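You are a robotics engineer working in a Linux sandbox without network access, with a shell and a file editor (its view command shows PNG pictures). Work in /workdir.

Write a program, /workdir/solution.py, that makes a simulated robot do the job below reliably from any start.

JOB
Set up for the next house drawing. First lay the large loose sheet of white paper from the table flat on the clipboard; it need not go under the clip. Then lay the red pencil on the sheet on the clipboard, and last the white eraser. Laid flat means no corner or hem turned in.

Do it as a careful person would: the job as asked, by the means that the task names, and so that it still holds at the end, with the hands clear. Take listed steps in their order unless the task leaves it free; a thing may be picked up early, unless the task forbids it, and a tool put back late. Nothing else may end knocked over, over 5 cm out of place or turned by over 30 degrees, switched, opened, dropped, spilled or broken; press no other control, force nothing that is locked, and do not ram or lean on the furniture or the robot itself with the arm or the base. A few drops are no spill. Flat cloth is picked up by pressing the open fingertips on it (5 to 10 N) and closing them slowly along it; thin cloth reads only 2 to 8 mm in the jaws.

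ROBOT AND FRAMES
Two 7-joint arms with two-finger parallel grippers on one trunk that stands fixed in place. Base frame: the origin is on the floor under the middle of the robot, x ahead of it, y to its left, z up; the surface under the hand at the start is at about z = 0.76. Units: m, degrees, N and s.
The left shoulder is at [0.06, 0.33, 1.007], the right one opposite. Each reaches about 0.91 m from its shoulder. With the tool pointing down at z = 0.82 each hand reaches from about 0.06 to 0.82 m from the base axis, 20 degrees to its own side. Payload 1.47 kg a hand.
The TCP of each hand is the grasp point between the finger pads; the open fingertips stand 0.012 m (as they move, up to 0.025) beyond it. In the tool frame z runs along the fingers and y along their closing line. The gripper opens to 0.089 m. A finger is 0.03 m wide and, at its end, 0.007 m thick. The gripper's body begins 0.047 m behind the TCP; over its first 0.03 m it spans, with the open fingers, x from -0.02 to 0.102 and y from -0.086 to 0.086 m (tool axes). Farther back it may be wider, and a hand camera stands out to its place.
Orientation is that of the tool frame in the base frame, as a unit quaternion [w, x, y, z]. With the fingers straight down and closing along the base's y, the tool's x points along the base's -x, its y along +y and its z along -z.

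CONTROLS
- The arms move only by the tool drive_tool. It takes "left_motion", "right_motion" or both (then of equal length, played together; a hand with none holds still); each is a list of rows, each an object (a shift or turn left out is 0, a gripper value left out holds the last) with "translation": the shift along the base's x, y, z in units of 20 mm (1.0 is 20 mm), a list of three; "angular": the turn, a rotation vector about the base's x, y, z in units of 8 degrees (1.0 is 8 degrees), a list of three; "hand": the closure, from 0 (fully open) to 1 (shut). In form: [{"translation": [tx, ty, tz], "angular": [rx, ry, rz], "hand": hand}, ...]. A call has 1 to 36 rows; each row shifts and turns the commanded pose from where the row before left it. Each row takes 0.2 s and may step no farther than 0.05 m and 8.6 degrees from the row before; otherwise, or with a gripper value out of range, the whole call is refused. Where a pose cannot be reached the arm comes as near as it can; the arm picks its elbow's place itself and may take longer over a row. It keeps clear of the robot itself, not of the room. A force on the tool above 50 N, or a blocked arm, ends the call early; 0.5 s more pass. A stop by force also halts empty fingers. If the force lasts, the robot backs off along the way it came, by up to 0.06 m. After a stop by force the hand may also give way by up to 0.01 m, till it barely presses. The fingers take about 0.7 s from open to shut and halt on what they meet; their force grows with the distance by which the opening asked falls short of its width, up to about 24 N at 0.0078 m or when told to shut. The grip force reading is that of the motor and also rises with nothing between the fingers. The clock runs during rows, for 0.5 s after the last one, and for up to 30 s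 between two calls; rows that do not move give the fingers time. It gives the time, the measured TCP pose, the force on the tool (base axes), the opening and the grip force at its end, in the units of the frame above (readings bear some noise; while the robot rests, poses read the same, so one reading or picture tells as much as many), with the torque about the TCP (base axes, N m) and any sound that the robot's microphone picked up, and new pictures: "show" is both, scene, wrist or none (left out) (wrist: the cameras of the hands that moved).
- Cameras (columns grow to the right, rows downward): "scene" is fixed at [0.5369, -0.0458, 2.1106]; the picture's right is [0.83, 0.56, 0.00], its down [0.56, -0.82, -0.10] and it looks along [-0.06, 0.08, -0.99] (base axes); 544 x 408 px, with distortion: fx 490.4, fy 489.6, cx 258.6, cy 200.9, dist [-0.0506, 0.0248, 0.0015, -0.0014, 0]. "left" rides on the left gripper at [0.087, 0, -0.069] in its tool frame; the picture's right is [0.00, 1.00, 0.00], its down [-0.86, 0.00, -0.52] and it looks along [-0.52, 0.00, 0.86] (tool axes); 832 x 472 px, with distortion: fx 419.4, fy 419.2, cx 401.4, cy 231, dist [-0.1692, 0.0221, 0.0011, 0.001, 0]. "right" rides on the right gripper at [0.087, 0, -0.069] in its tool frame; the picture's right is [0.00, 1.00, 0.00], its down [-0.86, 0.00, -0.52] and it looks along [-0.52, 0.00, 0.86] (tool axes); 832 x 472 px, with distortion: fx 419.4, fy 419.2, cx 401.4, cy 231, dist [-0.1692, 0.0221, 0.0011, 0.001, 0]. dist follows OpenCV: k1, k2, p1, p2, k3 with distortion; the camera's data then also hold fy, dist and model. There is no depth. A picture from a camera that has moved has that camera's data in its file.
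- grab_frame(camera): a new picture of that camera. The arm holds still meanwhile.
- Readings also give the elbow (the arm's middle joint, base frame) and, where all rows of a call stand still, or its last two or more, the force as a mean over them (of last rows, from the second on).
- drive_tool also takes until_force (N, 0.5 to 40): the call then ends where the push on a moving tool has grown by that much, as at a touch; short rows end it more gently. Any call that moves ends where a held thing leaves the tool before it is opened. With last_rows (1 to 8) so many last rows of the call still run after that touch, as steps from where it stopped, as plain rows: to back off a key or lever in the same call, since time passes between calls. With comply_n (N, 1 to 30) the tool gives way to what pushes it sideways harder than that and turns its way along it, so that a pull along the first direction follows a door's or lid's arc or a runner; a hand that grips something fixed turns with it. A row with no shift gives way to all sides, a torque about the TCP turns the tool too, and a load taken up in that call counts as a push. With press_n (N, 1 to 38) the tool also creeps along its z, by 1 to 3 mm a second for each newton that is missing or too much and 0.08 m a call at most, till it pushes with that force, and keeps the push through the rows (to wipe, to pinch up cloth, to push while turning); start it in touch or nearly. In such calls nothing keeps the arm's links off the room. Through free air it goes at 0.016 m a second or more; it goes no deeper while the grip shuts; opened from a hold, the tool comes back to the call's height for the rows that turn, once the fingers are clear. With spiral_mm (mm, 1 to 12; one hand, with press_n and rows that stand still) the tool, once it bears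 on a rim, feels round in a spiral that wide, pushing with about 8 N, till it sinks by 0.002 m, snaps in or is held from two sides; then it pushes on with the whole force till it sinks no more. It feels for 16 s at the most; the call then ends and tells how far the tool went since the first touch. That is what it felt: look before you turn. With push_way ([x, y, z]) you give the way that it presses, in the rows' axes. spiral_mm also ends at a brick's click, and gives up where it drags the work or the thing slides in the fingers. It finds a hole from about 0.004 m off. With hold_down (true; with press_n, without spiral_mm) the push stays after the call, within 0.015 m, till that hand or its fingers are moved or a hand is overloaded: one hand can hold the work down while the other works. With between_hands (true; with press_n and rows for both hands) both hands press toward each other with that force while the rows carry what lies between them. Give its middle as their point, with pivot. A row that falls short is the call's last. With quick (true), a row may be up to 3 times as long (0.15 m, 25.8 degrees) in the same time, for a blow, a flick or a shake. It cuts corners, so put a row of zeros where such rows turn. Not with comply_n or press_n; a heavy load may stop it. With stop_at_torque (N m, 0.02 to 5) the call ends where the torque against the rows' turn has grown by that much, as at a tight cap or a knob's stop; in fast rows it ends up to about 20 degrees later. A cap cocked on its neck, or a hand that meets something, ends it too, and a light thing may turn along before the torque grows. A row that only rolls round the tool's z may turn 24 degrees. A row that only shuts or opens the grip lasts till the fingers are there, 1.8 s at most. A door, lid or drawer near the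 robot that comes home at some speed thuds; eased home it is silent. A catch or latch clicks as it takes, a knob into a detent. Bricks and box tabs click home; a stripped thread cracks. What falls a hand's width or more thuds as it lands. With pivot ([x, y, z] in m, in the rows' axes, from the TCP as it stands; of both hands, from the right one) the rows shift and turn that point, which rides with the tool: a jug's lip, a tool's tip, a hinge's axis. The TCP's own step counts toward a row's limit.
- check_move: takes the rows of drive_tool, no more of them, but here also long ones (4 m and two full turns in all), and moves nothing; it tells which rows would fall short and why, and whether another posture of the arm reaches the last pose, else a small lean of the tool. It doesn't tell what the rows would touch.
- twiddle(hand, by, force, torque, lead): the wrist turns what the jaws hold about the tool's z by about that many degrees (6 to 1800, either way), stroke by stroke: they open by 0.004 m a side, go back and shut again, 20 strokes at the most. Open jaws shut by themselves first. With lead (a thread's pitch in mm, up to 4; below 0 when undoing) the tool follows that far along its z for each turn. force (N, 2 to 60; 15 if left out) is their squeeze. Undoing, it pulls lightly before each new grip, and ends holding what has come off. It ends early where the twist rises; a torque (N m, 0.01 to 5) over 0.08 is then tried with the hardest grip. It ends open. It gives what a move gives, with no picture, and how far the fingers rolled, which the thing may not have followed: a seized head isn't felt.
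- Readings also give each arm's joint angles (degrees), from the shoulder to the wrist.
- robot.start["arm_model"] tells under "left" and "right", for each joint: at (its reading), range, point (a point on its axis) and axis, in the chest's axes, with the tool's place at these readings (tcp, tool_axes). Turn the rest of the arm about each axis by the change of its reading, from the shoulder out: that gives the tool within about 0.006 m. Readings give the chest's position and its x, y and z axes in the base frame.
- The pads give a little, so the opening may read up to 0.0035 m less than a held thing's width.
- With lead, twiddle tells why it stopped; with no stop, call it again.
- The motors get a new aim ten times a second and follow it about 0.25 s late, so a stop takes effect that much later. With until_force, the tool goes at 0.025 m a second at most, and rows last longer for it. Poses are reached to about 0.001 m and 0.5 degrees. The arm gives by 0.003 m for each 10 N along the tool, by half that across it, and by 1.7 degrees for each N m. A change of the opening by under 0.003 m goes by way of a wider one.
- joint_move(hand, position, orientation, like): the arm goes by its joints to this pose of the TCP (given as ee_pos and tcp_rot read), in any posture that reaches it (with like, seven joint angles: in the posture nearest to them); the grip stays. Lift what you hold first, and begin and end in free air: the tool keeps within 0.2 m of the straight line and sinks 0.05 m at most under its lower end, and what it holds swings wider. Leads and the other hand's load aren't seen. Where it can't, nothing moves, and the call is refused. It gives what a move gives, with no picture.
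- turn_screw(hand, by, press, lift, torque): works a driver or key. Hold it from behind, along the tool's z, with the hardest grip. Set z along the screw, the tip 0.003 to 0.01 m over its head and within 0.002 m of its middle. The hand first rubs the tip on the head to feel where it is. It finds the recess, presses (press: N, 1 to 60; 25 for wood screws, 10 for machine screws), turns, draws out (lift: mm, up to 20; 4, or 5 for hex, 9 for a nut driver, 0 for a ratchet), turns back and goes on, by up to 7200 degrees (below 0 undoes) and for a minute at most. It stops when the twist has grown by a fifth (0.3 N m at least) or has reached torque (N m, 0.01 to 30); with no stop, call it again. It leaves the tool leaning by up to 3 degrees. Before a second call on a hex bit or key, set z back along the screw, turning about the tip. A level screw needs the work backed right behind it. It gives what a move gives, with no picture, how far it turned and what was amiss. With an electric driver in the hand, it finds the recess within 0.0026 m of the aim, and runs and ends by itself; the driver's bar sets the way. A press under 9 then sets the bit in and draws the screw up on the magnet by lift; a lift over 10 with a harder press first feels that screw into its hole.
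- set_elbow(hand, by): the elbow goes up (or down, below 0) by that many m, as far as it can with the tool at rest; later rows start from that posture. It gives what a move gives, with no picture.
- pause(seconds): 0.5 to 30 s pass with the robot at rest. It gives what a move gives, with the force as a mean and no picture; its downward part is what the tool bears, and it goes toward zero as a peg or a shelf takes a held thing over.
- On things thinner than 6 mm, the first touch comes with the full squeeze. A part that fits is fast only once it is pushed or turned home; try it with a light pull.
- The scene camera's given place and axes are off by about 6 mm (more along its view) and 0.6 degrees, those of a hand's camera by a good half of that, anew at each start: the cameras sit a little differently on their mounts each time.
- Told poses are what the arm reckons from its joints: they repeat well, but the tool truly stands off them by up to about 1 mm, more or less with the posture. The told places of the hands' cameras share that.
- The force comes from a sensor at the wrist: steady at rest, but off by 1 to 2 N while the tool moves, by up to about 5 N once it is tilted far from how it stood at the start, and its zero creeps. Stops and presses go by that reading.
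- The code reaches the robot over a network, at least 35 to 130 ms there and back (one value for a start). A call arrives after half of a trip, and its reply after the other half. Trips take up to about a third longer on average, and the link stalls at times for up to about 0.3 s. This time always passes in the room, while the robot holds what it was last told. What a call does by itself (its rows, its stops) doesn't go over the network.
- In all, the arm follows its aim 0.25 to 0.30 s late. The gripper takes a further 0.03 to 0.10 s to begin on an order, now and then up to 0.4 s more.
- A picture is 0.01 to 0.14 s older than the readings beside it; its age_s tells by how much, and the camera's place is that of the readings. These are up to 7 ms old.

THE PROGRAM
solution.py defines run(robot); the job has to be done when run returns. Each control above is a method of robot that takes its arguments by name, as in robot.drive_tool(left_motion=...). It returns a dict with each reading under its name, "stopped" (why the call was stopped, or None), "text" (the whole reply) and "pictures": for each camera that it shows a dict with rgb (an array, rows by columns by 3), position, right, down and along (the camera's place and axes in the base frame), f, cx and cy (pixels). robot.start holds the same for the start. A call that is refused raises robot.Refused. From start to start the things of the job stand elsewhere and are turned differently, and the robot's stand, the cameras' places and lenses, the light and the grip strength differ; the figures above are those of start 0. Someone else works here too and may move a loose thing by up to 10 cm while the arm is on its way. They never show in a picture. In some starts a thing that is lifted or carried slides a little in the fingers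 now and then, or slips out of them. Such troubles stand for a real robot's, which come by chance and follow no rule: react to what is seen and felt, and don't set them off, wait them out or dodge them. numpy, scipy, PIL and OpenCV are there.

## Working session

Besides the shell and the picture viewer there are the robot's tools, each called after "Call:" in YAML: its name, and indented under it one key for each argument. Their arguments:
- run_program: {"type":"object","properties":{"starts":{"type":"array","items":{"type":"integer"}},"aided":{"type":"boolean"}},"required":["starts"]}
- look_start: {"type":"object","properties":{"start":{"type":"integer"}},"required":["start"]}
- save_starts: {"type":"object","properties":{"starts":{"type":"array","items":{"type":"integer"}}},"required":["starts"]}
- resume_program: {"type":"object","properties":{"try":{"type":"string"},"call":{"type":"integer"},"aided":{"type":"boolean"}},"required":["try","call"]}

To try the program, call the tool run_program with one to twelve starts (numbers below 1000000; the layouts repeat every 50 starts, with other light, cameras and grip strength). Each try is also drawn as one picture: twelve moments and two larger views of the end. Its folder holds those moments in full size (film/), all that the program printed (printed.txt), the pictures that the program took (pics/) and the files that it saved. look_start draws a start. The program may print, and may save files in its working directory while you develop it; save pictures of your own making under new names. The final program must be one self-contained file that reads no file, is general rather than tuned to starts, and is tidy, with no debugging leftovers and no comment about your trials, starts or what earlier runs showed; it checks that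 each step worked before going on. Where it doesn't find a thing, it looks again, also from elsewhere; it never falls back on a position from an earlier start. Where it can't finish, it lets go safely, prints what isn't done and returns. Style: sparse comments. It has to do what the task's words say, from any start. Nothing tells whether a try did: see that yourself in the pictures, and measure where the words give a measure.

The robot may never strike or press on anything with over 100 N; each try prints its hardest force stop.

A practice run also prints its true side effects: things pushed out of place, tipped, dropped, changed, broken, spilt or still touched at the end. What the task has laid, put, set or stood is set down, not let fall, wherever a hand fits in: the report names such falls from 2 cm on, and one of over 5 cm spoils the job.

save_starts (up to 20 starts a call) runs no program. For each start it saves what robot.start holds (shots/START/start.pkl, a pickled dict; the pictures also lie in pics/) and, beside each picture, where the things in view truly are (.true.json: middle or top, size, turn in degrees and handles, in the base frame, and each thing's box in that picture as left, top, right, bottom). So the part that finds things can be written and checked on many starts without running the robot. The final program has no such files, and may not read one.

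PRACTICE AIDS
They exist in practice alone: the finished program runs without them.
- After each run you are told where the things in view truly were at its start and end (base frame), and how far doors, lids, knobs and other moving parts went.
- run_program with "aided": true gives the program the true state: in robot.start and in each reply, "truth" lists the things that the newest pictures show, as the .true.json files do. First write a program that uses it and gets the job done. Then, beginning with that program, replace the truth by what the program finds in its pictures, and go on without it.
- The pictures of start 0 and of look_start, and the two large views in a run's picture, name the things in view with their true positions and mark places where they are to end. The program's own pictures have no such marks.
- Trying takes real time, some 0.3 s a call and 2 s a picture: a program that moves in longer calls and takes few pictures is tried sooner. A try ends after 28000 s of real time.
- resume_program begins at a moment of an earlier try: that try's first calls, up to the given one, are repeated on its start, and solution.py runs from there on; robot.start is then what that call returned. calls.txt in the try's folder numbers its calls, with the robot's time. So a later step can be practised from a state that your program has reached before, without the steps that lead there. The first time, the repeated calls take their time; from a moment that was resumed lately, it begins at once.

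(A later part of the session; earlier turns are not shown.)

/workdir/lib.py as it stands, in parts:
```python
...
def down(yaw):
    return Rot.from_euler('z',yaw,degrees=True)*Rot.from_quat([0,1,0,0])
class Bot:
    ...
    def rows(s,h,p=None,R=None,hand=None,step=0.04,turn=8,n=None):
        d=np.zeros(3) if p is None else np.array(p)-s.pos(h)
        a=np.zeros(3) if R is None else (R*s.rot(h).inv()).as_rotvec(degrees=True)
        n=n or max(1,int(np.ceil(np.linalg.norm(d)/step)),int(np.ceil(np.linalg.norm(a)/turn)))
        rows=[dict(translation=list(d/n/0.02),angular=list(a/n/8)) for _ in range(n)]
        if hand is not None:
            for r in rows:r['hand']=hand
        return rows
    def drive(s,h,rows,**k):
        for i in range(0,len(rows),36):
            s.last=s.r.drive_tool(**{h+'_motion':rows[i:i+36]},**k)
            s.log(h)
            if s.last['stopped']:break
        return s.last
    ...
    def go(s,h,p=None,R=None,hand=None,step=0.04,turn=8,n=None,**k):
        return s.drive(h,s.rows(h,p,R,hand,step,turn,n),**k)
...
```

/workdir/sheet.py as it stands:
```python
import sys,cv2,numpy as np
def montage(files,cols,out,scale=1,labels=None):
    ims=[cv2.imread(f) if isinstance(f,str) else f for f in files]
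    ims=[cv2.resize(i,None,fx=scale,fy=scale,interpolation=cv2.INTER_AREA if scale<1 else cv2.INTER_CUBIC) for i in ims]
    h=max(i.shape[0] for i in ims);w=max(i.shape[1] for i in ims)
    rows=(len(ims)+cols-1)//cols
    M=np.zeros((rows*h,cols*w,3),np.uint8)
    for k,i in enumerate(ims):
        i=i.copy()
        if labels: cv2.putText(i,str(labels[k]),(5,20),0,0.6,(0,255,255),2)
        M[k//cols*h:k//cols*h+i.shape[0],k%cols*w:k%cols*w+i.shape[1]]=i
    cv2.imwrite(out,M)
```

View /workdir/v/w.png

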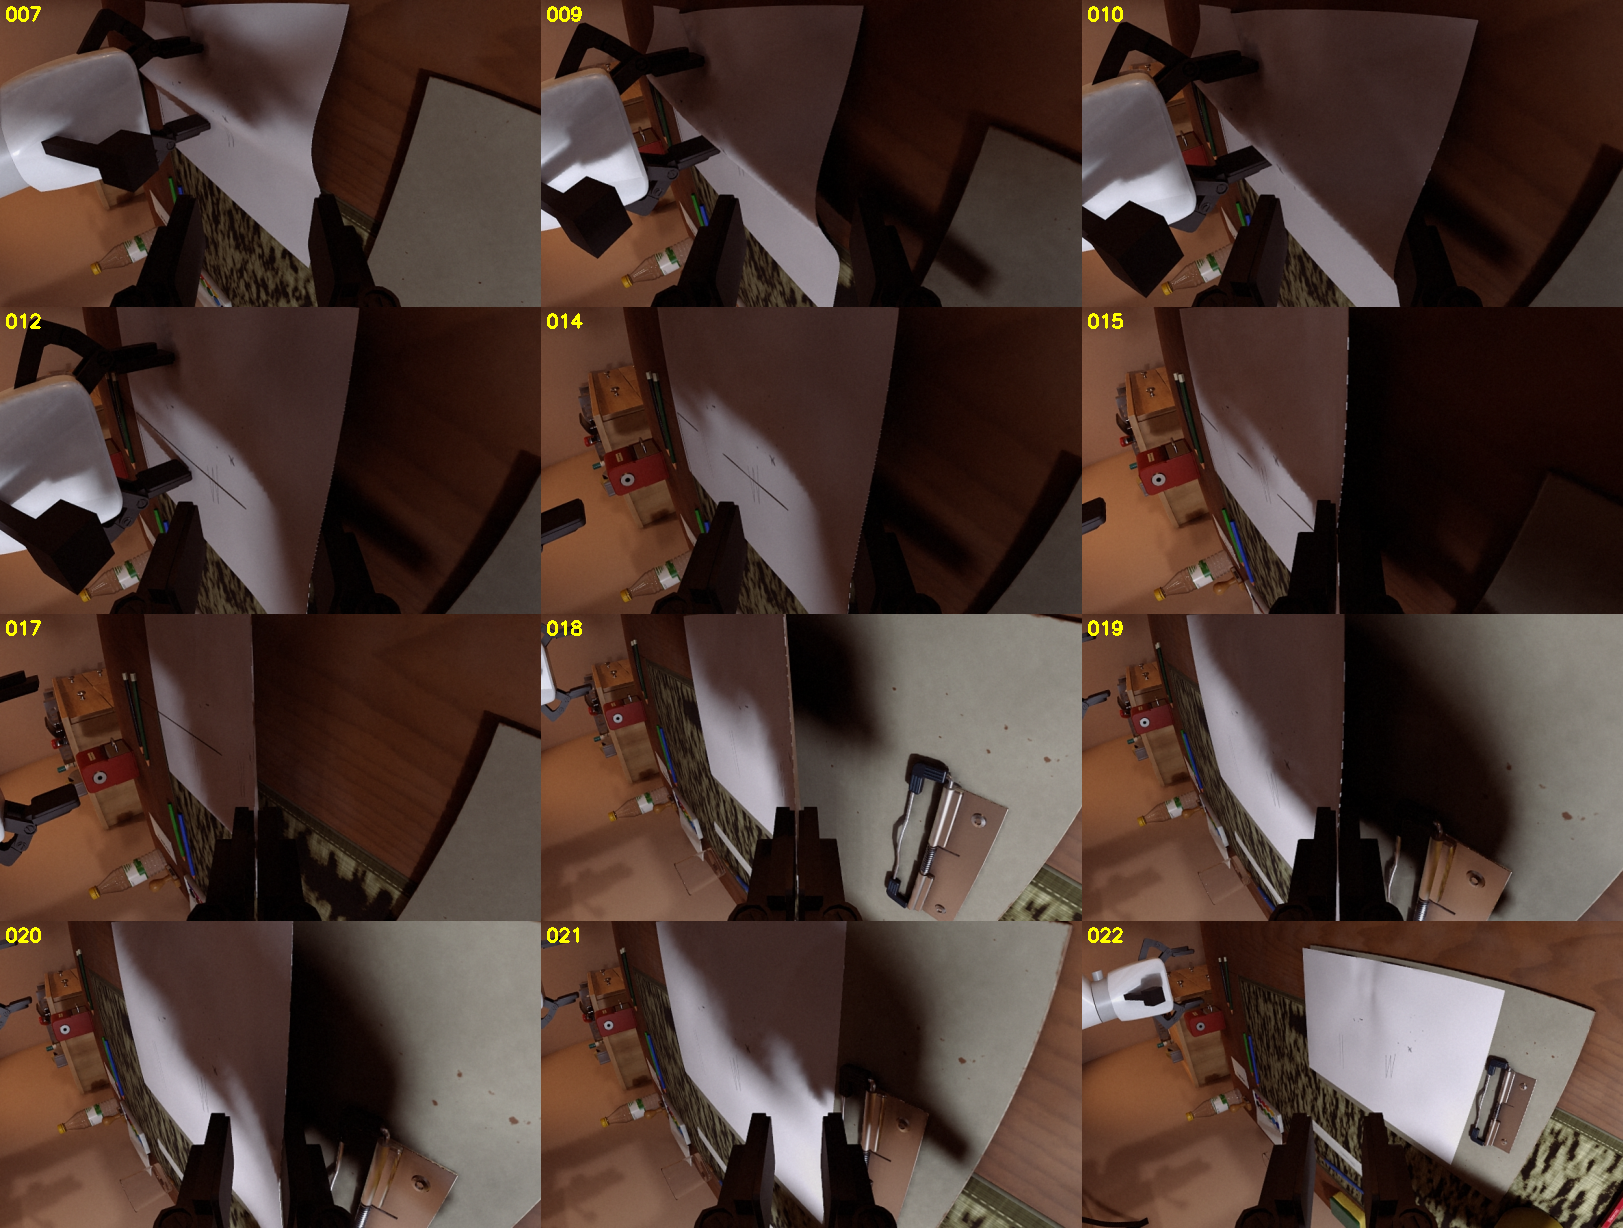

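```bash
cd /workdir; cat > pv.py <<'E'
import json,cv2,numpy as np,glob,os
def load(path):
    j=json.load(open(path.replace('.png','.json')))
    for k in ('position','right','down','along','dist'): j[k]=np.array(j[k],float)
    j['rgb']=cv2.imread(path)[:,:,::-1].copy()
    return j
def project(p,P):
    d=P-p['position']; z=d@p['along']; x=d@p['right']/z; y=d@p['down']/z
    k1,k2,p1,p2,k3=p['dist']; r=x*x+y*y; s=1+r*(k1+r*(k2+r*k3))
    return np.stack([(x*s+2*p1*x*y+p2*(r+2*x*x))*p['f']+p['cx'],(y*s+p1*(r+2*y*y)+2*p2*x*y)*p['fy']+p['cy']],-1)
def plane(p,o,a,b,n,m,res):
    A,B=np.meshgrid(np.arange(n)*res,np.arange(m)*res)
    uv=project(p,np.array(o)+A[...,None]*np.array(a)+B[...,None]*np.array(b)).astype(np.float32)
    return cv2.remap(p['rgb'],uv[...,0],uv[...,1],cv2.INTER_LINEAR)
def gam(i,g=0.5): return (255*(i/255.)**g).astype(np.uint8)
E
python3 - <<'E'
from pv import *
ims=[]
for n in ('007','009','010'):
    p=load(f'runs/007_start0/pics/{n}_left.png')
    i=gam(plane(p,[0.32,-0.132,0.81],[1,0,0],[0,0,-1],1100,300,0.0002))[:,:,::-1].copy()
    for z in (0,10,20,30): cv2.line(i,(0,250-z*5),(1100,250-z*5),(0,255,0),1)
    ims.append(i)
p=load('runs/007_start0/pics/022_left.png')
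i=plane(p,[0.33,-0.15,0.763],[0,1,0],[1,0,0],1100,700,0.0004)[:,:,::-1]
cv2.imwrite('v/w.png',np.vstack(ims+[i]))
E
```

```text
(no output)
```

View /workdir/v/w.png

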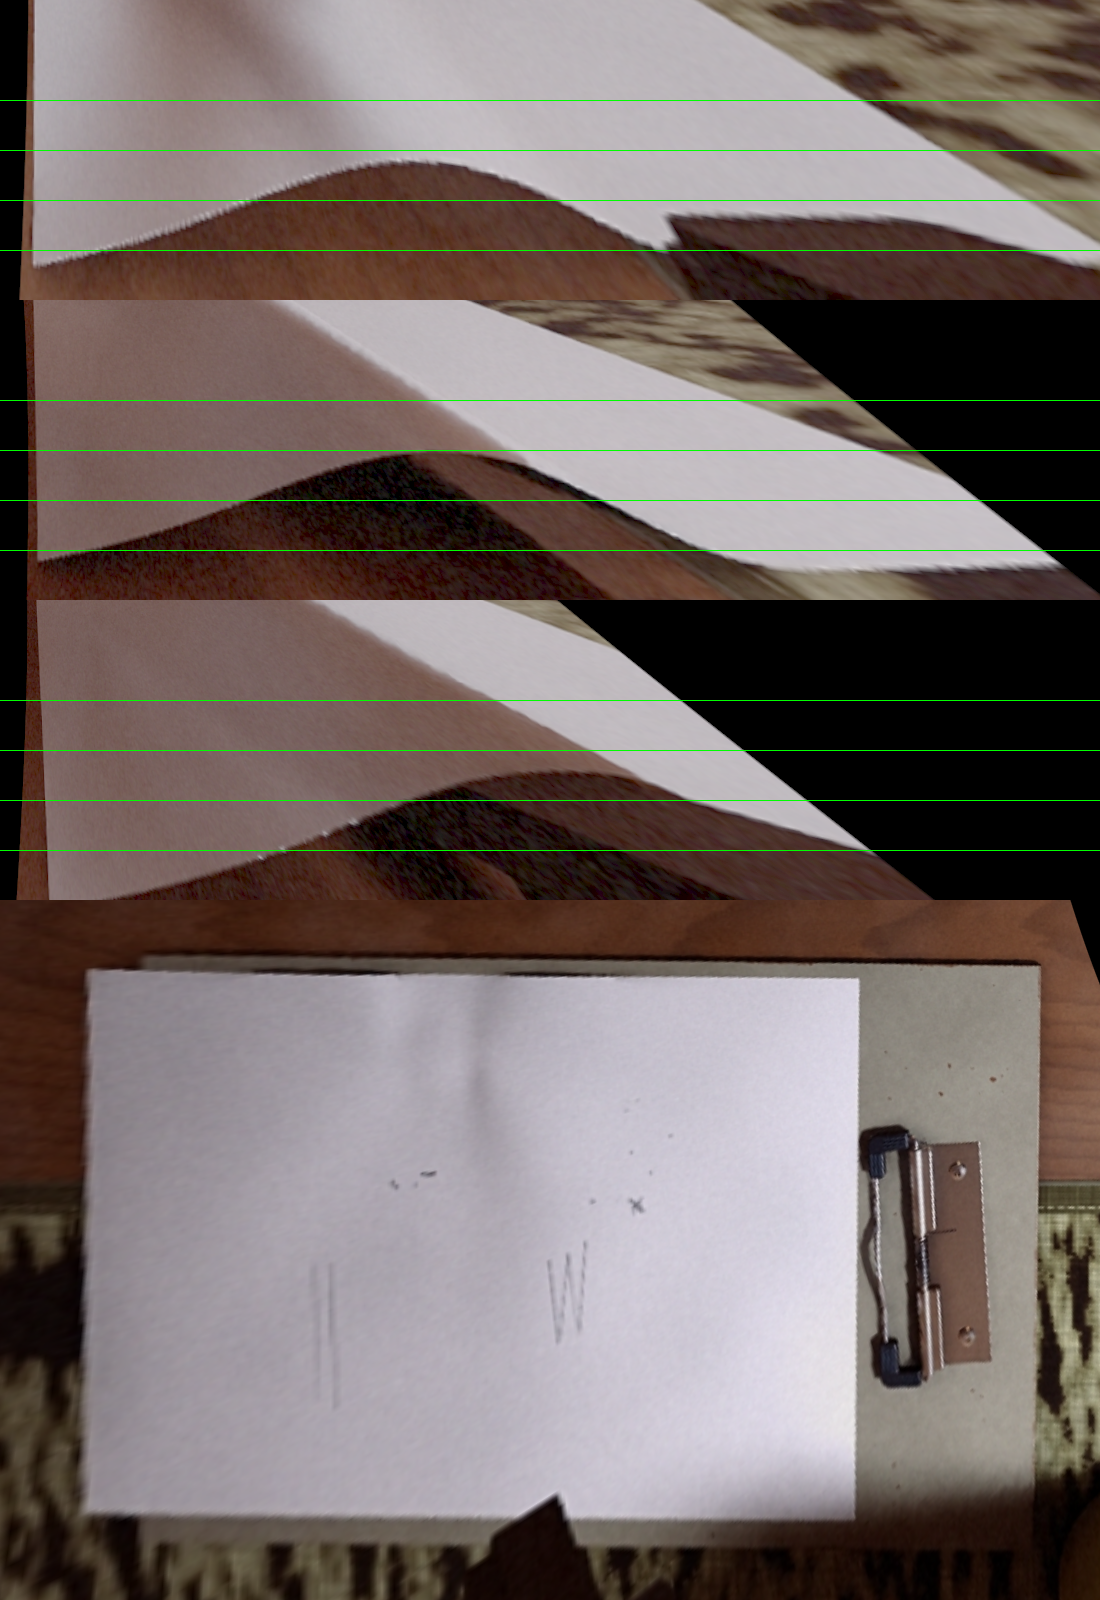

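```bash
cd /workdir; cat > solution.py <<'E'
import sys; sys.path.insert(0,'/workdir')
from lib import *
def run(robot):
    b=Bot(robot)
    b.go('right',[0.50,-0.15,0.85],down(0))
    R=Rot.from_euler('y',-35,degrees=True)*down(0)
    b.go('left',[0.33,0.15,1.0],down(0))
    for g in (0.089,0.035,0.0):
        b.drive('right',[dict(hand=1-g/0.089)]*3)
        robot.grab_frame(camera='left')
    b.go('right',[0.45,-0.05,0.87],down(-90),hand=0)
    b.go('left',[0.45,0.22,0.95],Rot.from_euler('x',-50,degrees=True)*down(0))
    for g in (0.089,0.035,0.0):
        b.drive('right',[dict(hand=1-g/0.089)]*3)
        robot.grab_frame(camera='left')
    b.go('left',[0.33,0.35,1.0],Rot.from_euler('x',25,degrees=True)*down(0),show='wrist')
    print(b.last['text'])
E
```

```text
(no output)
```

Call:
run_program:
  starts: [0]

```text
start 0: the program ran to its end; ended at 21 s after 17 calls; force stops 0; side effects: none; picture: runs/008_start0/film.png
truly, at the start (base frame, m): scrap paper sheet middle [0.43, -0.24, 0.76], its own corners [[0.323, -0.387, 0.76], [0.533, -0.39, 0.76], [0.537, -0.093, 0.76], [0.327, -0.09, 0.76]], 100% lying open; clipboard top [0.467, 0.062, 0.763], turned -90.0 degrees; two B pencil middle [0.479, 0.346, 0.764], turned -173.0 degrees; eraser middle [0.27, 0.091, 0.766], turned 15.0 degrees; pencil pot middle [0.598, 0.307, 0.81], turned -90.0 degrees; wire clip middle [0.472, 0.2, 0.765], turned to -0.8 degrees (shut -1.0, open 75.0); clipboard middle [0.471, 0.085, 0.764], turned -90.0 degrees; lamp head middle [0.55, 0.614, 1.061], turned to 0.0 degrees (shut -25.0, open 20.0); broad set square middle [0.764, 0.369, 0.761], turned -82.0 degrees; lamp switch middle [0.518, 0.607, 0.793], turned to 10.0 degrees (shut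 -10.0, open 10.0); long ruler middle [0.729, 0.01, 0.761], turned 88.0 degrees; drawing lamp middle [0.55, 0.635, 0.922], turned -90.0 degrees
truly, at the end (base frame, m): scrap paper sheet middle [0.43, -0.24, 0.76], its own corners [[0.323, -0.387, 0.76], [0.533, -0.39, 0.76], [0.537, -0.093, 0.76], [0.327, -0.09, 0.76]], 100% lying open; clipboard top [0.467, 0.062, 0.763], turned -90.0 degrees; two B pencil middle [0.479, 0.346, 0.764], turned -173.0 degrees; eraser middle [0.27, 0.091, 0.766], turned 15.0 degrees; clipboard middle [0.471, 0.085, 0.764], turned -90.0 degrees; wire clip middle [0.472, 0.2, 0.765], turned to -0.8 degrees (shut -1.0, open 75.0); long ruler middle [0.729, 0.01, 0.761], turned 88.0 degrees; pencil pot middle [0.598, 0.307, 0.81], turned -90.0 degrees; lamp head middle [0.55, 0.614, 1.061], turned to 0.0 degrees (shut -25.0, open 20.0); art brush middle [0.791, -0.02, 0.765], turned -87.0 degrees; lamp switch middle [0.518, 0.607, 0.793], turned to 10.0 degrees (shut -10.0, open 10.0); drawing lamp middle [0.55, 0.635, 0.922], turned -90.0 degrees; colour pencil middle [0.691, -0.4, 0.764], turned -2.0 degrees
truly, parts that move: wire clip turns from -1 (shut) to 75 (open) degrees: -0.8 at the start, -0.8 to -0.8 on the way, -0.8 at the end; lamp head turns from -25 (shut) to 20 (open) degrees: 0 at the start, 0 to 0 on the way, 0 at the end; lamp switch turns from -10 (shut) to 10 (open) degrees: 10 at the start, 10 to 10 on the way, 10 at the end
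right t 1.9 p [0.4996, -0.1502, 0.8495] F [0.4, -0.5, -0.2] gap 0.0889 gf 0.1 stop 
left t 3.5 p [0.3295, 0.1505, 0.9993] F [0.2, 0.0, -0.3] gap 0.0889 gf 0.2 stop 
right t 4.8 p [0.4998, -0.1504, 0.8499] F [0.0, 0.0, 0.0] gap 0.0889 gf 0.2 stop 
right t 6.6 p [0.4998, -0.1504, 0.8499] F [0.0, 0.0, 0.0] gap 0.0348 gf 0.1 stop 
right t 8.3 p [0.4998, -0.1504, 0.8499] F [-0.1, 0.0, 0.1] gap 0.0 gf 19.8 stop 
right t 11.5 p [0.4496, -0.0491, 0.8701] F [0.3, -0.3, -0.2] gap 0.0889 gf 0.1 stop 
left t 13.6 p [0.4498, 0.2188, 0.9503] F [-0.1, 0.0, 0.3] gap 0.0889 gf 0.0 stop 
right t 14.8 p [0.4495, -0.0491, 0.87] F [0.0, -0.3, -0.1] gap 0.0889 gf 0.1 stop 
right t 16.6 p [0.4496, -0.0491, 0.87] F [0.0, -0.2, -0.1] gap 0.0348 gf 0.1 stop 
right t 18.4 p [0.4495, -0.0491, 0.87] F [0.1, -0.3, 0.1] gap 0.0 gf 19.2 stop 
left t 21.2 p [0.3297, 0.3508, 1.001] F [0.3, 0.4, 0.0] gap 0.0889 gf 0.0 stop 
time: 21.2
left_ee_pos: [0.3297, 0.3508, 1.001]
left_tcp_rot: [-0.001, -0.003, 0.976, 0.217]
left_force: [0.3, 0.4, 0.0]
left_wrist_torque: [-0.03, 0.06, 0.01]
left_finger_gap: 0.0889
left_gripper_force: 0.0
left_joint angles: [66.9, -50.0, -35.7, 143.2, -44.1, 100.1, -133.8]
left_elbow: [0.011, 0.5231, 1.228]
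right_ee_pos: [0.4496, -0.0492, 0.87]
right_tcp_rot: [0.001, 0.705, 0.709, -0.001]
right_force: [-0.1, -0.3, -0.3]
right_wrist_torque: [0.04, -0.01, -0.01]
right_finger_gap: 0.0
right_gripper_force: 19.6
right_joint angles: [66.0, 10.6, -31.1, 122.8, 7.1, 48.5, -59.7]
right_elbow: [0.125, -0.252, 1.287]
left joints allow a turn about the tool's z of: [80.0, -360.0]
chest position: [-0.0001, 0.0, 1.0071]
chest axes: [[1.0, 0.0, 0.0001], [0.0, 1.0, 0.0], [-0.0001, 0.0, 1.0]]
```

```bash
cd /workdir; d=$(ls -d runs/* | tail -1); ls $d/pics/*left.png; python3 - $d <<'E'
from pv import *
from sheet import montage
import sys
f=sorted(glob.glob(sys.argv[1]+'/pics/*_left.png'))[1:]
ims=[]
for n in f[3:6]:
    p=load(n)
    i=gam(plane(p,[0.33,-0.05,1.07],[1,0,0],[0,0,-1],480,480,0.0005))[:,:,::-1].copy()
    for k in range(0,480,40): cv2.line(i,(0,k),(480,k),(0,160,0),1); cv2.line(i,(k,0),(k,480),(0,160,0),1)
    cv2.circle(i,(240,400),4,(0,0,255),-1)
    ims.append(i)
p=load(f[6]); ims.append(cv2.resize(gam(p['rgb'],0.7)[:,232:,::-1],None,fx=.8,fy=.8))
p=load(f[4]); ims.append(cv2.resize(gam(p['rgb'],0.7)[:,:600,::-1],None,fx=.8,fy=.8))
montage(ims,3,'v/w.png')
E
```

```text
runs/008_start0/pics/000_left.png
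runs/008_start0/pics/004_left.png
runs/008_start0/pics/007_left.png
runs/008_start0/pics/009_left.png
runs/008_start0/pics/014_left.png
runs/008_start0/pics/016_left.png
runs/008_start0/pics/018_left.png
runs/008_start0/pics/019_left.png
```

View /workdir/v/w.png

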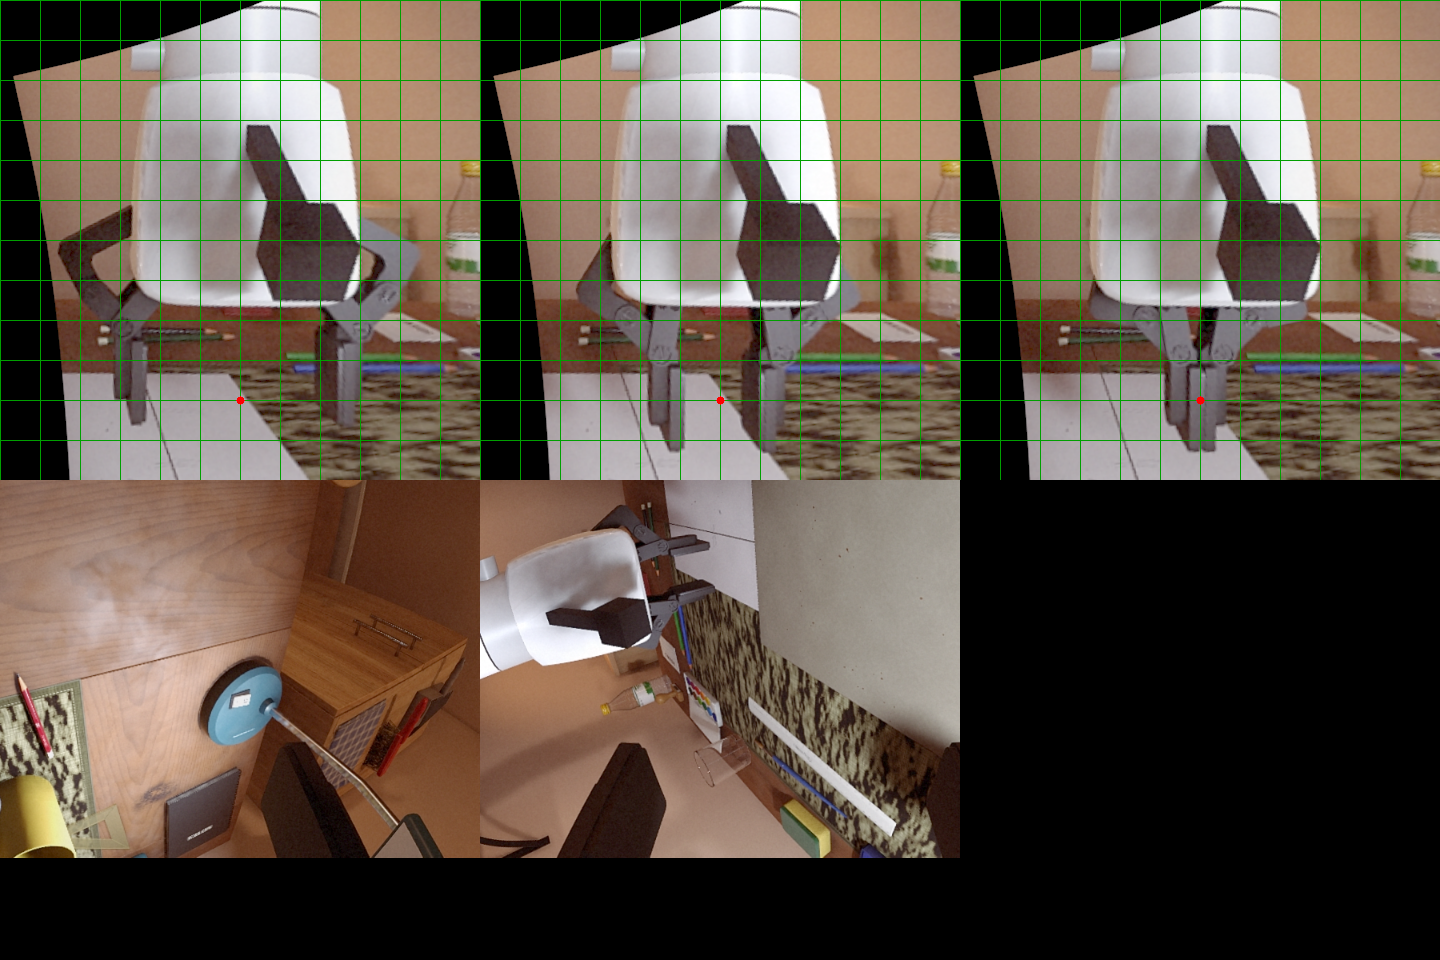

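```bash
cd /workdir; cat > p_head.py <<'E'
"""Lay the sheet flat on the clipboard, then the red pencil and the eraser on it.

Pinching would crease the paper, so the right hand only bows it into a low arch,
and the left hand slips a finger under the arch and carries the sheet by its edge.
"""
from dataclasses import dataclass, replace

import cv2
import numpy as np
from scipy.optimize import least_squares
from scipy.spatial.transform import Rotation

DESK_Z = 0.76
SHEET_SIZE = (0.297, 0.210)
BOARD_SIZE = (0.348, 0.232)
BOARD_THICKNESS = 0.003
PENCIL_SIZE = (0.122, 0.008)
ERASER_SIZE = (0.042, 0.020)
POT_RADIUS, POT_HEIGHT = 0.041, 0.10
LAMP_RADIUS = 0.07

FULL_GAP = 0.089
FINGER_THICKNESS = 0.007
TIP_OPEN, TIP_NARROW = 0.013, 0.0255  # fingertips beyond the TCP
CAMERA_IN_TOOL = np.array([0.087, 0.0, -0.069])
CAMERA_PITCH = 31.0


class Unfinished(Exception):
    """A step of the job cannot be done."""


# ---------------------------------------------------------------- geometry

def heading(angle):
    return np.array([np.cos(np.radians(angle)), np.sin(np.radians(angle))])


def wrap(angle, period):
    return (angle + period / 2) % period - period / 2


def at_height(point, height):
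    return np.array([point[0], point[1], DESK_Z + height])


@dataclass
class Shape:
    """A rectangle on the desk, grown all round by a radius."""
    centre: np.ndarray
    angle: float = 0.0
    size: tuple = (0.0, 0.0)
    radius: float = 0.0
    score: float = 0.0

    @property
    def axes(self):
        return np.array([heading(self.angle), heading(self.angle + 90)])

    def world(self, points):
        return self.centre + np.asarray(points) @ self.axes

    def local(self, points):
        return (np.asarray(points) - self.centre) @ self.axes.T

    def distance(self, points):
        beyond = np.abs(self.local(points)) - np.array(self.size) / 2
        outside = np.linalg.norm(np.maximum(beyond, 0), axis=-1)
        return outside + np.minimum(beyond.max(axis=-1), 0) - self.radius

    def corners(self):
        return self.world(np.array([[1, 1], [-1, 1], [-1, -1], [1, -1]]) * self.size / 2)

    def outline(self):
        if self.radius:
            return self.centre + self.radius * heading(np.arange(0, 360, 10)).T
        ends = self.corners()
        return np.vstack([np.linspace(a, b, 20) for a, b in zip(ends, np.roll(ends, 1, 0))])

    def clearance(self, others):
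        return min((min(self.distance(other.outline()).min(), other.distance(self.centre))
                    for other in others), default=1.0)

    def toward(self, goal, share):
        return replace(self, centre=self.centre + share * (goal.centre - self.centre),
                       angle=self.angle + share * (goal.angle - self.angle))


E
cat > p_vision.py <<'E'
def find_sheet(p): pass
def find_board(p): pass
def find_pencil(p): pass
def find_eraser(p): pass
def find_pot(p): pass
def find_lamp(p): pass


E
cat > p_motion.py <<'E'
# ---------------------------------------------------------------- arms

def tool_rotation(yaw, lean=(0.0, 0.0, 0.0)):
    """Fingers down, turned by yaw, then leant by a level rotation vector (degrees)."""
    return (Rotation.from_rotvec(lean, degrees=True)
            * Rotation.from_euler("z", yaw, degrees=True) * Rotation.from_quat([0, 1, 0, 0]))


class Arm:
    def __init__(self, robot, side):
        self.robot, self.side, self.state = robot, side, robot.start
        self.sign = 1 if side == "left" else -1

    @property
    def position(self):
        return np.array(self.state[self.side + "_ee_pos"], float)

    @property
    def rotation(self):
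        return Rotation.from_quat(np.roll(self.state[self.side + "_tcp_rot"], -1))

    @property
    def gap(self):
        return self.state[self.side + "_finger_gap"]

    @property
    def height(self):
        return self.position[2] - DESK_Z

    def attitude(self):
        """Yaw and lean, with the yaw counted the way that this wrist is free to turn."""
        _, _, z, w = (self.rotation * tool_rotation(0).inv()).as_quat()
        middle = 90 * self.sign
        yaw = middle + wrap(2 * np.degrees(np.arctan2(z, w)) - middle, 360)
        return yaw, (self.rotation * tool_rotation(yaw).inv()).as_rotvec(degrees=True)

    def line(self, position, yaw=None, lean=None, step=0.04, turn=7.5, count=1):
        start, (yaw0, lean0) = self.position, self.attitude()
        shift = np.asarray(position) - start
        roll = 0.0 if yaw is None else yaw - yaw0
        tip = np.zeros(3) if lean is None else np.asarray(lean) - lean0
        count = int(np.ceil(max(count, np.linalg.norm(shift) / step,
                                np.hypot(roll, np.linalg.norm(tip)) / turn)))
        return [(start + s * shift, tool_rotation(yaw0 + s * roll, lean0 + s * tip))
                for s in np.arange(1, count + 1) / count]

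    def rows(self, poses):
        before = [(self.position, self.rotation)] + poses
        return [{"translation": ((p - p0) / 0.02).tolist(),
                 "angular": ((r * r0.inv()).as_rotvec(degrees=True) / 8).tolist()}
                for (p0, r0), (p, r) in zip(before, poses)]

    def follow(self, poses, gap=None, **options):
        """Run through the poses, easing the fingers to gap. False if it was stopped."""
        rows = self.rows(poses)
        if gap is not None:
            for row, width in zip(rows, np.linspace(self.gap, gap, len(rows) + 1)[1:]):
                row["hand"] = float(np.clip(1 - width / FULL_GAP, 0, 1))
        for first in range(0, len(rows), 36):
            motion = {self.side + "_motion": rows[first:first + 36]}
            self.state = self.robot.drive_tool(**motion, **options)
            if self.state["stopped"]:
                return False
        return True

    def move(self, position, yaw=None, lean=None, gap=None, step=0.04, count=1, **options):
        return self.follow(self.line(position, yaw, lean, step, count=count), gap, **options)

    def rise(self, height, step=0.03):
        return self.height >= height or self.move(at_height(self.position, height), step=step)

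    def reach(self, position, yaw, lean=(0.0, 0.0, 0.0), gap=None, step=0.04):
        """Move through free air and tell whether the tool got there."""
        for _ in range(2):
            if not self.move(position, yaw, lean, gap, step):
                return False
            twist = (self.rotation * tool_rotation(yaw, lean).inv()).magnitude()
            if np.linalg.norm(self.position - position) < 0.002 and twist < 0.03:
                return True
        return False

    def can_reach(self, poses):
        """Whether the arm could run through these (position, yaw, lean) one after another."""
        path = self.line(*poses[0], step=0.1, turn=30)
        path += [(position, tool_rotation(yaw, lean)) for position, yaw, lean in poses[1:]]
        reply = self.robot.check_move(**{self.side + "_motion": self.rows(path)})
        return "fall short" not in reply["text"]

    def touch(self, lowest):
        """Go down until something is felt, but with the TCP no lower than this."""
        return not self.move(at_height(self.position, lowest), step=0.004, until_force=2.5)

    def picture(self):
        picture = dict(self.robot.grab_frame(camera=self.side)["pictures"][self.side])
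        picture["hand"] = (self.position, self.rotation, self.gap)
        return picture

    def look(self, spot, height=0.44):
        """A picture of a spot from above, from a place well clear of the desk's things."""
        eye = at_height([np.clip(spot[0] - 0.08, 0.22, 0.40),
                         np.clip(spot[1], *((0.0, 0.28) if self.sign > 0 else (-0.42, -0.24)))],
                        height)
        ahead = np.degrees(np.arctan2(spot[0] - eye[0], height)) + 3
        lean = (0.0, np.clip(CAMERA_PITCH - ahead, -10, 25), 0.0)
        place = eye - tool_rotation(0, lean).apply(CAMERA_IN_TOOL)
        if np.linalg.norm(place - self.position) > 0.01 or self.gap < FULL_GAP - 0.005:
            self.rise(0.15)
            self.move(place, 0, lean, FULL_GAP)
        return self.picture()


# ---------------------------------------------------------------- the job

FINDERS = {"sheet": find_sheet, "clipboard": find_board, "pencil": find_pencil,
           "eraser": find_eraser, "pot": find_pot, "lamp": find_lamp}
SURVEY = [((0.48, -0.32), 0.48), ((0.38, 0.28), 0.46), ((0.46, 0.03), 0.48)]

ARCH_GAP = 0.072
ARCH_FROM_EDGE = 0.15
SCOOP_TILT, SCOOP_GAP, SCOOP_DEPTH = 45.0, 0.045, 0.016
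ITEM_GAP = {"pencil": 0.032, "eraser": 0.044}
CARRY_HEIGHT = 0.04


def sheet_goal(board, sheet):
    """The sheet squarely on the board, its foot just inside the end away from the clip."""
    centre = board.world([(BOARD_SIZE[0] - SHEET_SIZE[0]) / 2 - 0.002, 0])
    return replace(sheet, centre=centre, angle=sheet.angle + wrap(board.angle - sheet.angle, 180))


def misfit(shape, other):
    """Shift and turn between two places of a thing."""
    return np.linalg.norm(shape.centre - other.centre), abs(wrap(shape.angle - other.angle, 180))


def scoop_pose(edge, outward, depth, height, gap):
    """The tilted hand with its lower fingertip depth under an edge and height over the desk."""
    yaw = outward - 90
    lean = np.append(-SCOOP_TILT * heading(yaw), 0)
    rotation = tool_rotation(yaw, lean)
    pad = rotation.apply([0, gap / 2, TIP_NARROW])
    lowest = rotation.apply([0, gap / 2 + FINGER_THICKNESS, TIP_NARROW])
    return at_height(edge - depth * heading(outward) - pad[:2], height - lowest[2]), yaw, lean


def hand_outline(point, yaw):
    """What an upright hand with half-closed fingers covers up to the pot's height."""
    return [Shape(point, yaw, (0.05, 0.14)),
            Shape(point - 0.055 * heading(yaw), yaw, (0.11, 0.05))]


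class Job:
    def __init__(self, robot):
        self.robot = robot
        self.left, self.right = Arm(robot, "left"), Arm(robot, "right")
        self.seen = {}
        self.sheet_home = None

    # ------------------------------------------------------------ looking

    def look(self, spot, height=0.44):
        return (self.right if spot[1] < -0.15 else self.left).look(spot, height)

    def survey(self):
        pictures = [self.look(spot, height) for spot, height in SURVEY]
        for name, finder in FINDERS.items():
            found = [shape for shape in map(finder, pictures) if shape]
            if found:
                self.seen[name] = max(found, key=lambda shape: shape.score)
        if "sheet" in self.seen:
            self.sheet_home = self.seen["sheet"].centre

    def locate(self, name):
        """Look for a thing where it was last seen, then all over the desk."""
        views = [((x, y), height) for x, height in ((0.42, 0.46), (0.58, 0.42), (0.28, 0.38))
                 for y in ((-0.32, 0.0, 0.28) if name == "sheet" else (0.28, 0.0, -0.32))]
        if name in self.seen:
            views.insert(0, (self.seen[name].centre, 0.44))
        for spot, height in views:
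            shape = FINDERS[name](self.look(spot, height))
            if shape and np.linalg.norm(shape.centre - spot) > 0.06:
                shape = FINDERS[name](self.look(shape.centre)) or shape
            if shape:
                self.seen[name] = shape
                return shape
        raise Unfinished(f"the {name} was not found")

    def known(self, *names):
        return [self.seen[name] for name in names if name in self.seen]

    # ------------------------------------------------------------ the sheet

    def press_on_sheet(self, arm, point, yaw):
        """Set the open fingertips on the sheet."""
        arm.rise(0.15)
        if not (arm.reach(at_height(point, 0.15), yaw, gap=FULL_GAP)
                and arm.reach(at_height(point, TIP_OPEN + 0.014), yaw)):
            return False
        return arm.touch(TIP_OPEN - 0.008) and arm.move(arm.position, count=2, press_n=4)

    def slide_sheet(self, arm, stations):
        """Slide the sheet through these places with the fingertips on its middle."""
        turn = stations[-1].angle - stations[0].angle
        yaw = max(0.0, -arm.sign * turn) * arm.sign
        if self.press_on_sheet(arm, stations[0].centre, yaw):
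            for before, after in zip(stations, stations[1:]):
                place = arm.position + np.append(after.centre - before.centre, 0)
                yaw += after.angle - before.angle
                if not arm.follow(arm.line(place, yaw, step=0.01, turn=6, count=3), press_n=4):
                    break
            self.seen["sheet"] = stations[-1]
        arm.rise(0.15)

    def turn_sheet(self, sheet, goal):
        """Turn the sheet square to the clipboard, as near its first place as there is room."""
        home = sheet.centre if self.sheet_home is None else self.sheet_home
        things = np.vstack([shape.outline()
                            for shape in self.known("clipboard", "pencil", "eraser", "pot")])
        steps = np.arange(-0.12, 0.121, 0.01)
        shifts = np.stack(np.meshgrid(steps, steps), -1).reshape(-1, 2)
        turn = goal.angle - sheet.angle
        plans = []
        for angle in (turn, turn - np.copysign(180, turn)):
            if abs(angle) < 115:
                room = np.min([Shape(home, sheet.angle + part, SHEET_SIZE)
                               .distance(things - shifts[:, None]).min(axis=1)
                               for part in np.linspace(0, angle, 20)], axis=0)
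                cost = np.linalg.norm(shifts, axis=1) + 5 * np.maximum(0.012 - room, 0)
                plans.append((cost.min() + abs(angle) * 1e-4, angle, home + shifts[cost.argmin()]))
        _, angle, pivot = min(plans, key=lambda plan: plan[0])
        self.slide_sheet(self.right, [sheet, replace(sheet, centre=pivot),
                                      replace(sheet, centre=pivot, angle=sheet.angle + angle)])

    def choose_hold(self, sheet, goal):
        """The point on the sheet's left edge to take it by, and that edge's outward angle."""
        quarter = round((110 - sheet.angle) / 90)
        across, along = SHEET_SIZE if quarter % 2 == 0 else SHEET_SIZE[::-1]
        outward = 90 * quarter

        def cost(hold):
            hands = [Shape(place.world(hold + 0.09 * heading(outward) + 0.03 * heading(outward + 90)),
                           place.angle + outward, (0.20, 0.15))
                     for place in (sheet, sheet.toward(goal, 0.7), goal)]
            finger = Shape(sheet.world(hold + 0.02 * heading(outward)),
                           sheet.angle + outward, (0.06, 0.03))
            room = min(hand.clearance(self.known("pot", "lamp")) for hand in hands)
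            return (0.1 * abs(hold @ heading(outward + 90)) + max(0.025 - room, 0)
                    + max(0.01 - finger.clearance(self.known("pencil", "eraser")), 0))

        limit = along / 2 - 0.06
        holds = [across / 2 * heading(outward) + offset * heading(outward + 90)
                 for offset in np.linspace(-limit, limit, 11)]
        return min(holds, key=cost), outward

    def take_sheet(self, sheet, hold, outward):
        """Bow the sheet with the right hand and take its raised edge with the left."""
        left, right = self.left, self.right
        edge, outward = sheet.world(hold), sheet.angle + outward
        if not self.press_on_sheet(right, edge - ARCH_FROM_EDGE * heading(outward), outward - 180):
            return False
        right.move(right.position, gap=ARCH_GAP, count=4, press_n=4, hold_down=True)
        under = (left.reach(*scoop_pose(edge, outward, -0.03, 0.12, SCOOP_GAP), gap=SCOOP_GAP)
                 and left.reach(*scoop_pose(edge, outward, -0.015, 0.0045, SCOOP_GAP), step=0.02)
                 and left.reach(*scoop_pose(edge, outward, SCOOP_DEPTH, 0.0045, SCOOP_GAP),
                                step=0.006))
        right.move(right.position, gap=FULL_GAP, count=3, press_n=3)
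        right.move(at_height(right.position[:2] - 0.03 * heading(outward), 0.2))
        if under:
            left.move(*scoop_pose(edge, outward, SCOOP_DEPTH, 0.0045, 0), gap=0, count=8)
        return under and left.gap > 0.0005

    def carry_sheet(self, sheet, goal):
        left = self.left
        hold, outward = self.choose_hold(sheet, goal)

        def pose(place, height, depth=SCOOP_DEPTH, gap=0.0):
            return scoop_pose(place.world(hold), place.angle + outward, depth, height, gap)

        place = sheet
        if self.take_sheet(sheet, hold, outward):
            self.right.move(at_height([0.38, min(self.right.position[1], -0.32)], 0.3), 0)
            if left.move(*pose(sheet, 0.045), step=0.015):
                left.move(*pose(goal, 0.045), step=0.02)
            share = (np.linalg.norm(left.position - pose(sheet, 0.045)[0])
                     / max(np.linalg.norm(pose(goal, 0)[0] - pose(sheet, 0)[0]), 1e-3))
            place = sheet.toward(goal, min(share, 1))
            left.move(*pose(place, 0.012), step=0.012)
            self.seen["sheet"] = place
        if left.height < 0.08:
            opening = left.rotation.apply([0, (left.gap - 0.02) / 2, 0])
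            left.move(left.position + opening, gap=0.02, count=4)
            left.move(left.position + np.append(0.03 * heading(place.angle + outward), 0.008),
                      step=0.008)
        left.rise(0.16)
        self.right.rise(0.2)

    def lay_sheet(self):
        for _ in range(9):
            sheet = self.locate("sheet")
            goal = sheet_goal(self.locate("clipboard"), sheet)
            shift, turn = misfit(sheet, goal)
            if shift < 0.007 and turn < 2:
                return
            if shift < 0.022 and turn < 8:
                self.slide_sheet(self.left, [sheet, goal])
            elif turn > 22:
                self.turn_sheet(sheet, goal)
            else:
                self.carry_sheet(sheet, goal)
        raise Unfinished("the sheet is not square on the clipboard")

    # ------------------------------------------------------------ pencil and eraser

    def choose_grasp(self, name, item):
        """Arm, point and yaw that keep the hand clearest of what stands and lies around."""
        tall = self.known("pot", "lamp")
        low = [shape for shape in self.known("clipboard", "pencil", "eraser")
               if shape is not item and shape.distance(item.centre) > 0]
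        options = []
        for offset in (0, -0.015, 0.015, -0.03, 0.03) if name == "pencil" else (0,):
            point = item.world([offset, 0])
            fingers = Shape(point, item.angle, (0.03, ITEM_GAP[name] + 2 * FINGER_THICKNESS))
            for yaw in wrap(item.angle - 45, 180) + np.array([-135, 45, 225]):
                room = min(part.clearance(tall) for part in hand_outline(point, yaw))
                cost = (0.2 * abs(offset) + max(0.02 - room, 0) + 1e-4 * abs(yaw - 45)
                        + max(0.003 - fingers.clearance(low), 0))
                if -70 < yaw < 215:
                    options.append((cost, point, yaw))
        for _, point, yaw in sorted(options, key=lambda option: option[0]):
            if self.left.can_reach([(at_height(point, height), yaw, np.zeros(3))
                                    for height in (0.14, TIP_NARROW)]):
                return point, yaw
        return None

    def pick(self, name, size):
        """Take a thing off the desk; gives its place in the hand's frame, or None."""
        arm = self.left
        item = self.locate(name)
        for _ in range(3):
            grasp = self.choose_grasp(name, item)
            if not grasp:
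                raise Unfinished(f"the {name} is out of reach")
            point, yaw = grasp
            arm.reach(at_height(point, 0.14), yaw, gap=FULL_GAP)
            before, item = item, FINDERS[name](arm.picture())
            if not item:
                return None
            self.seen[name] = item
            shift, turn = misfit(before, item)
            if shift < 0.015 and turn < 10:
                break
        else:
            return None
        point = point + item.centre - before.centre
        yaw += wrap(item.angle - yaw, 180)
        arm.move(at_height(point, 0.12), yaw, gap=ITEM_GAP[name], count=3)
        if arm.reach(at_height(point, TIP_NARROW + 0.018), yaw) and arm.touch(TIP_NARROW - 0.008):
            arm.move(arm.position + [0, 0, 0.001])
            arm.move(arm.position, gap=0, count=6)
            if abs(arm.gap - size[1] + 0.001) < 0.0045:
                return Shape(point, yaw).local(item.centre)
            arm.move(arm.position, gap=ITEM_GAP[name], count=3)
        arm.rise(0.14)
        return None

    def carry_item(self, name, spot, yaw):
        """Carry the held thing low over the desk, round the pot, and set it down."""
        arm = self.left
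        height = TIP_NARROW + CARRY_HEIGHT
        start = arm.position[:2]
        route = [start, spot]
        for pot in self.known("pot"):
            passing = pot.distance(np.linspace(start, spot, 30)).min()
            if passing < min(0.075, pot.distance(start) - 0.005):
                route.insert(1, pot.centre - [POT_RADIUS + 0.11, 0])
        held = arm.gap
        going = all(arm.move(at_height(point, height), yaw if point is spot else None, step=0.025)
                    and arm.gap > held / 2 for point in route)
        if arm.gap > held / 2:
            arm.move(at_height(arm.position, TIP_NARROW + 0.016), step=0.012)
            arm.touch(TIP_NARROW - 0.005)
            arm.move(arm.position + [0, 0, 0.0007])
            going = going and arm.gap > held / 2
            arm.move(arm.position, gap=held + 0.016, count=5)
        arm.move(at_height(arm.position, 0.08), step=0.015)
        self.seen[name] = replace(self.seen[name], centre=arm.position[:2])
        arm.rise(0.14)
        return going

    def item_spot(self, name):
        """Where on the sheet a thing goes, and the hand's yaw there."""
        sheet = self.seen["sheet"]
        yaw = wrap(sheet.angle - 60, 180) + 60
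        side = heading(yaw + 90)
        side *= np.sign(side @ [1, -1])
        return sheet.centre + (0.03 if name == "pencil" else -0.035) * side, yaw

    def lies_on_sheet(self, name):
        item, sheet = self.seen[name], self.seen["sheet"]
        return sheet.distance(item.corners()).max() < -0.01

    def lay_item(self, name, size):
        for _ in range(6):
            offset = self.pick(name, size)
            if offset is None:
                continue
            spot, yaw = self.item_spot(name)
            if self.carry_item(name, spot - offset @ Shape(spot, yaw).axes, yaw):
                self.locate(name)
                if self.lies_on_sheet(name):
                    return
        raise Unfinished(f"the {name} is not on the sheet")

    def run(self):
        self.survey()
        self.lay_sheet()
        self.lay_item("pencil", PENCIL_SIZE)
        self.lay_item("eraser", ERASER_SIZE)


def run(robot):
    job = Job(robot)
    try:
        job.run()
    except (Unfinished, robot.Refused) as trouble:
        print("Not done:", trouble)
E
cat > aided.py <<'E'
import sys,json; sys.path.insert(0,'/workdir')
import numpy as np
import main as M
USE_TRUTH=True
def T(p):
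    return {(o['name']+('_top' if 'top' in o else '')):o for o in p['truth']}
def true_shape(name,t):
    key={'sheet':'scrap paper sheet','clipboard':'clipboard','pencil':'two B pencil','eraser':'eraser','pot':'pencil pot','lamp':'drawing lamp'}[name]
    o=t.get(key)
    if not o: return None
    c=np.array(o['centre'][:2])
    if name=='sheet':
        k=np.array(o['own_corners'])[:,:2]; e=k[3]-k[0]+k[2]-k[1]
        return M.Shape(k.mean(0),np.degrees(np.arctan2(e[1],e[0])),M.SHEET_SIZE)
    if name=='pot': return M.Shape(c,radius=M.POT_RADIUS)
    if name=='lamp': return M.Shape(c,radius=M.LAMP_RADIUS)
    return M.Shape(c,o['yaw'],{'clipboard':M.BOARD_SIZE,'pencil':M.PENCIL_SIZE,'eraser':M.ERASER_SIZE}[name])
class Spy:
    def __init__(s,r): s.r=r; s.start=r.start; s.Refused=r.Refused; s.n=0; s.prev={}
    def __getattr__(s,name):
        f=getattr(s.r,name)
        def g(**k):
            l=f(**k); s.n+=1
            fr=sys._getframe(1); st=[]
            while fr and fr.f_code.co_name!='run':
                if fr.f_code.co_name not in('follow','move','<genexpr>','<listcomp>'): st.append(fr.f_code.co_name)
                fr=fr.f_back
            st='/'.join(st[::-1])
            if name=='drive_tool':
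                h='left' if 'left_motion' in k else 'right'
                print(f"{s.n} {l['time']} {st} {h[0]} p{l[h+'_ee_pos']} F{l[h+'_force']} g{l[h+'_finger_gap']} ez{l[h+'_elbow'][2]:.2f} j7 {l[h+'_joint angles'][6]}",('STOP '+l['stopped'][:110]) if l['stopped'] else '','SHORT' if 'short' in l['text'] else '', l.get('sound',''))
            elif name=='check_move': print(s.n,st,l['text'][:200])
            else: print(s.n,st,name,k)
            if l.get('truth') is not None:
                for p in l.get('pictures',{}).values(): p['truth']=l['truth']
                if name=='grab_frame':
                    h=k['camera']; rec=dict(truth=l['truth'])
                    if h!='scene': rec.update(pos=l[h+'_ee_pos'],rot=l[h+'_tcp_rot'],gap=l[h+'_finger_gap'])
                    p=l['pictures'][h]
                    rec['cam']={a:(b.tolist() if isinstance(b,np.ndarray) else b) for a,b in p.items() if a not in('rgb','truth')}
                    json.dump(rec,open(f'truth_{s.n:03d}.json','w'))
                for n,o in T(l).items():
                    if n in('scrap paper sheet','clipboard','two B pencil','eraser','pencil pot'):
                        if n in s.prev and np.linalg.norm(np.array(o['centre'])-s.prev[n])>0.004:
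                            print('      >>',n,o['centre'],o.get('yaw',''),o.get('top_z',''),o.get('lies_open',''))
                            s.prev[n]=o['centre']
                        s.prev.setdefault(n,o['centre'])
            return l
        return g
def run(robot):
    if USE_TRUTH:
        for n in M.FINDERS: M.FINDERS[n]=(lambda p,*a,n=n,**k:true_shape(n,T(p)))
    M.run(Spy(robot))
E
cat > build.sh <<'E'
cd /workdir; cat p_head.py p_vision.py p_motion.py > main.py
case $1 in
 truth) cp aided.py solution.py;;
 spy) sed 's/^USE_TRUTH=True/USE_TRUTH=False/' aided.py > solution.py;;
 final) cp main.py solution.py;;
esac
python3 -c "import main"
E
sh build.sh truth
```

```text
(no output)
```

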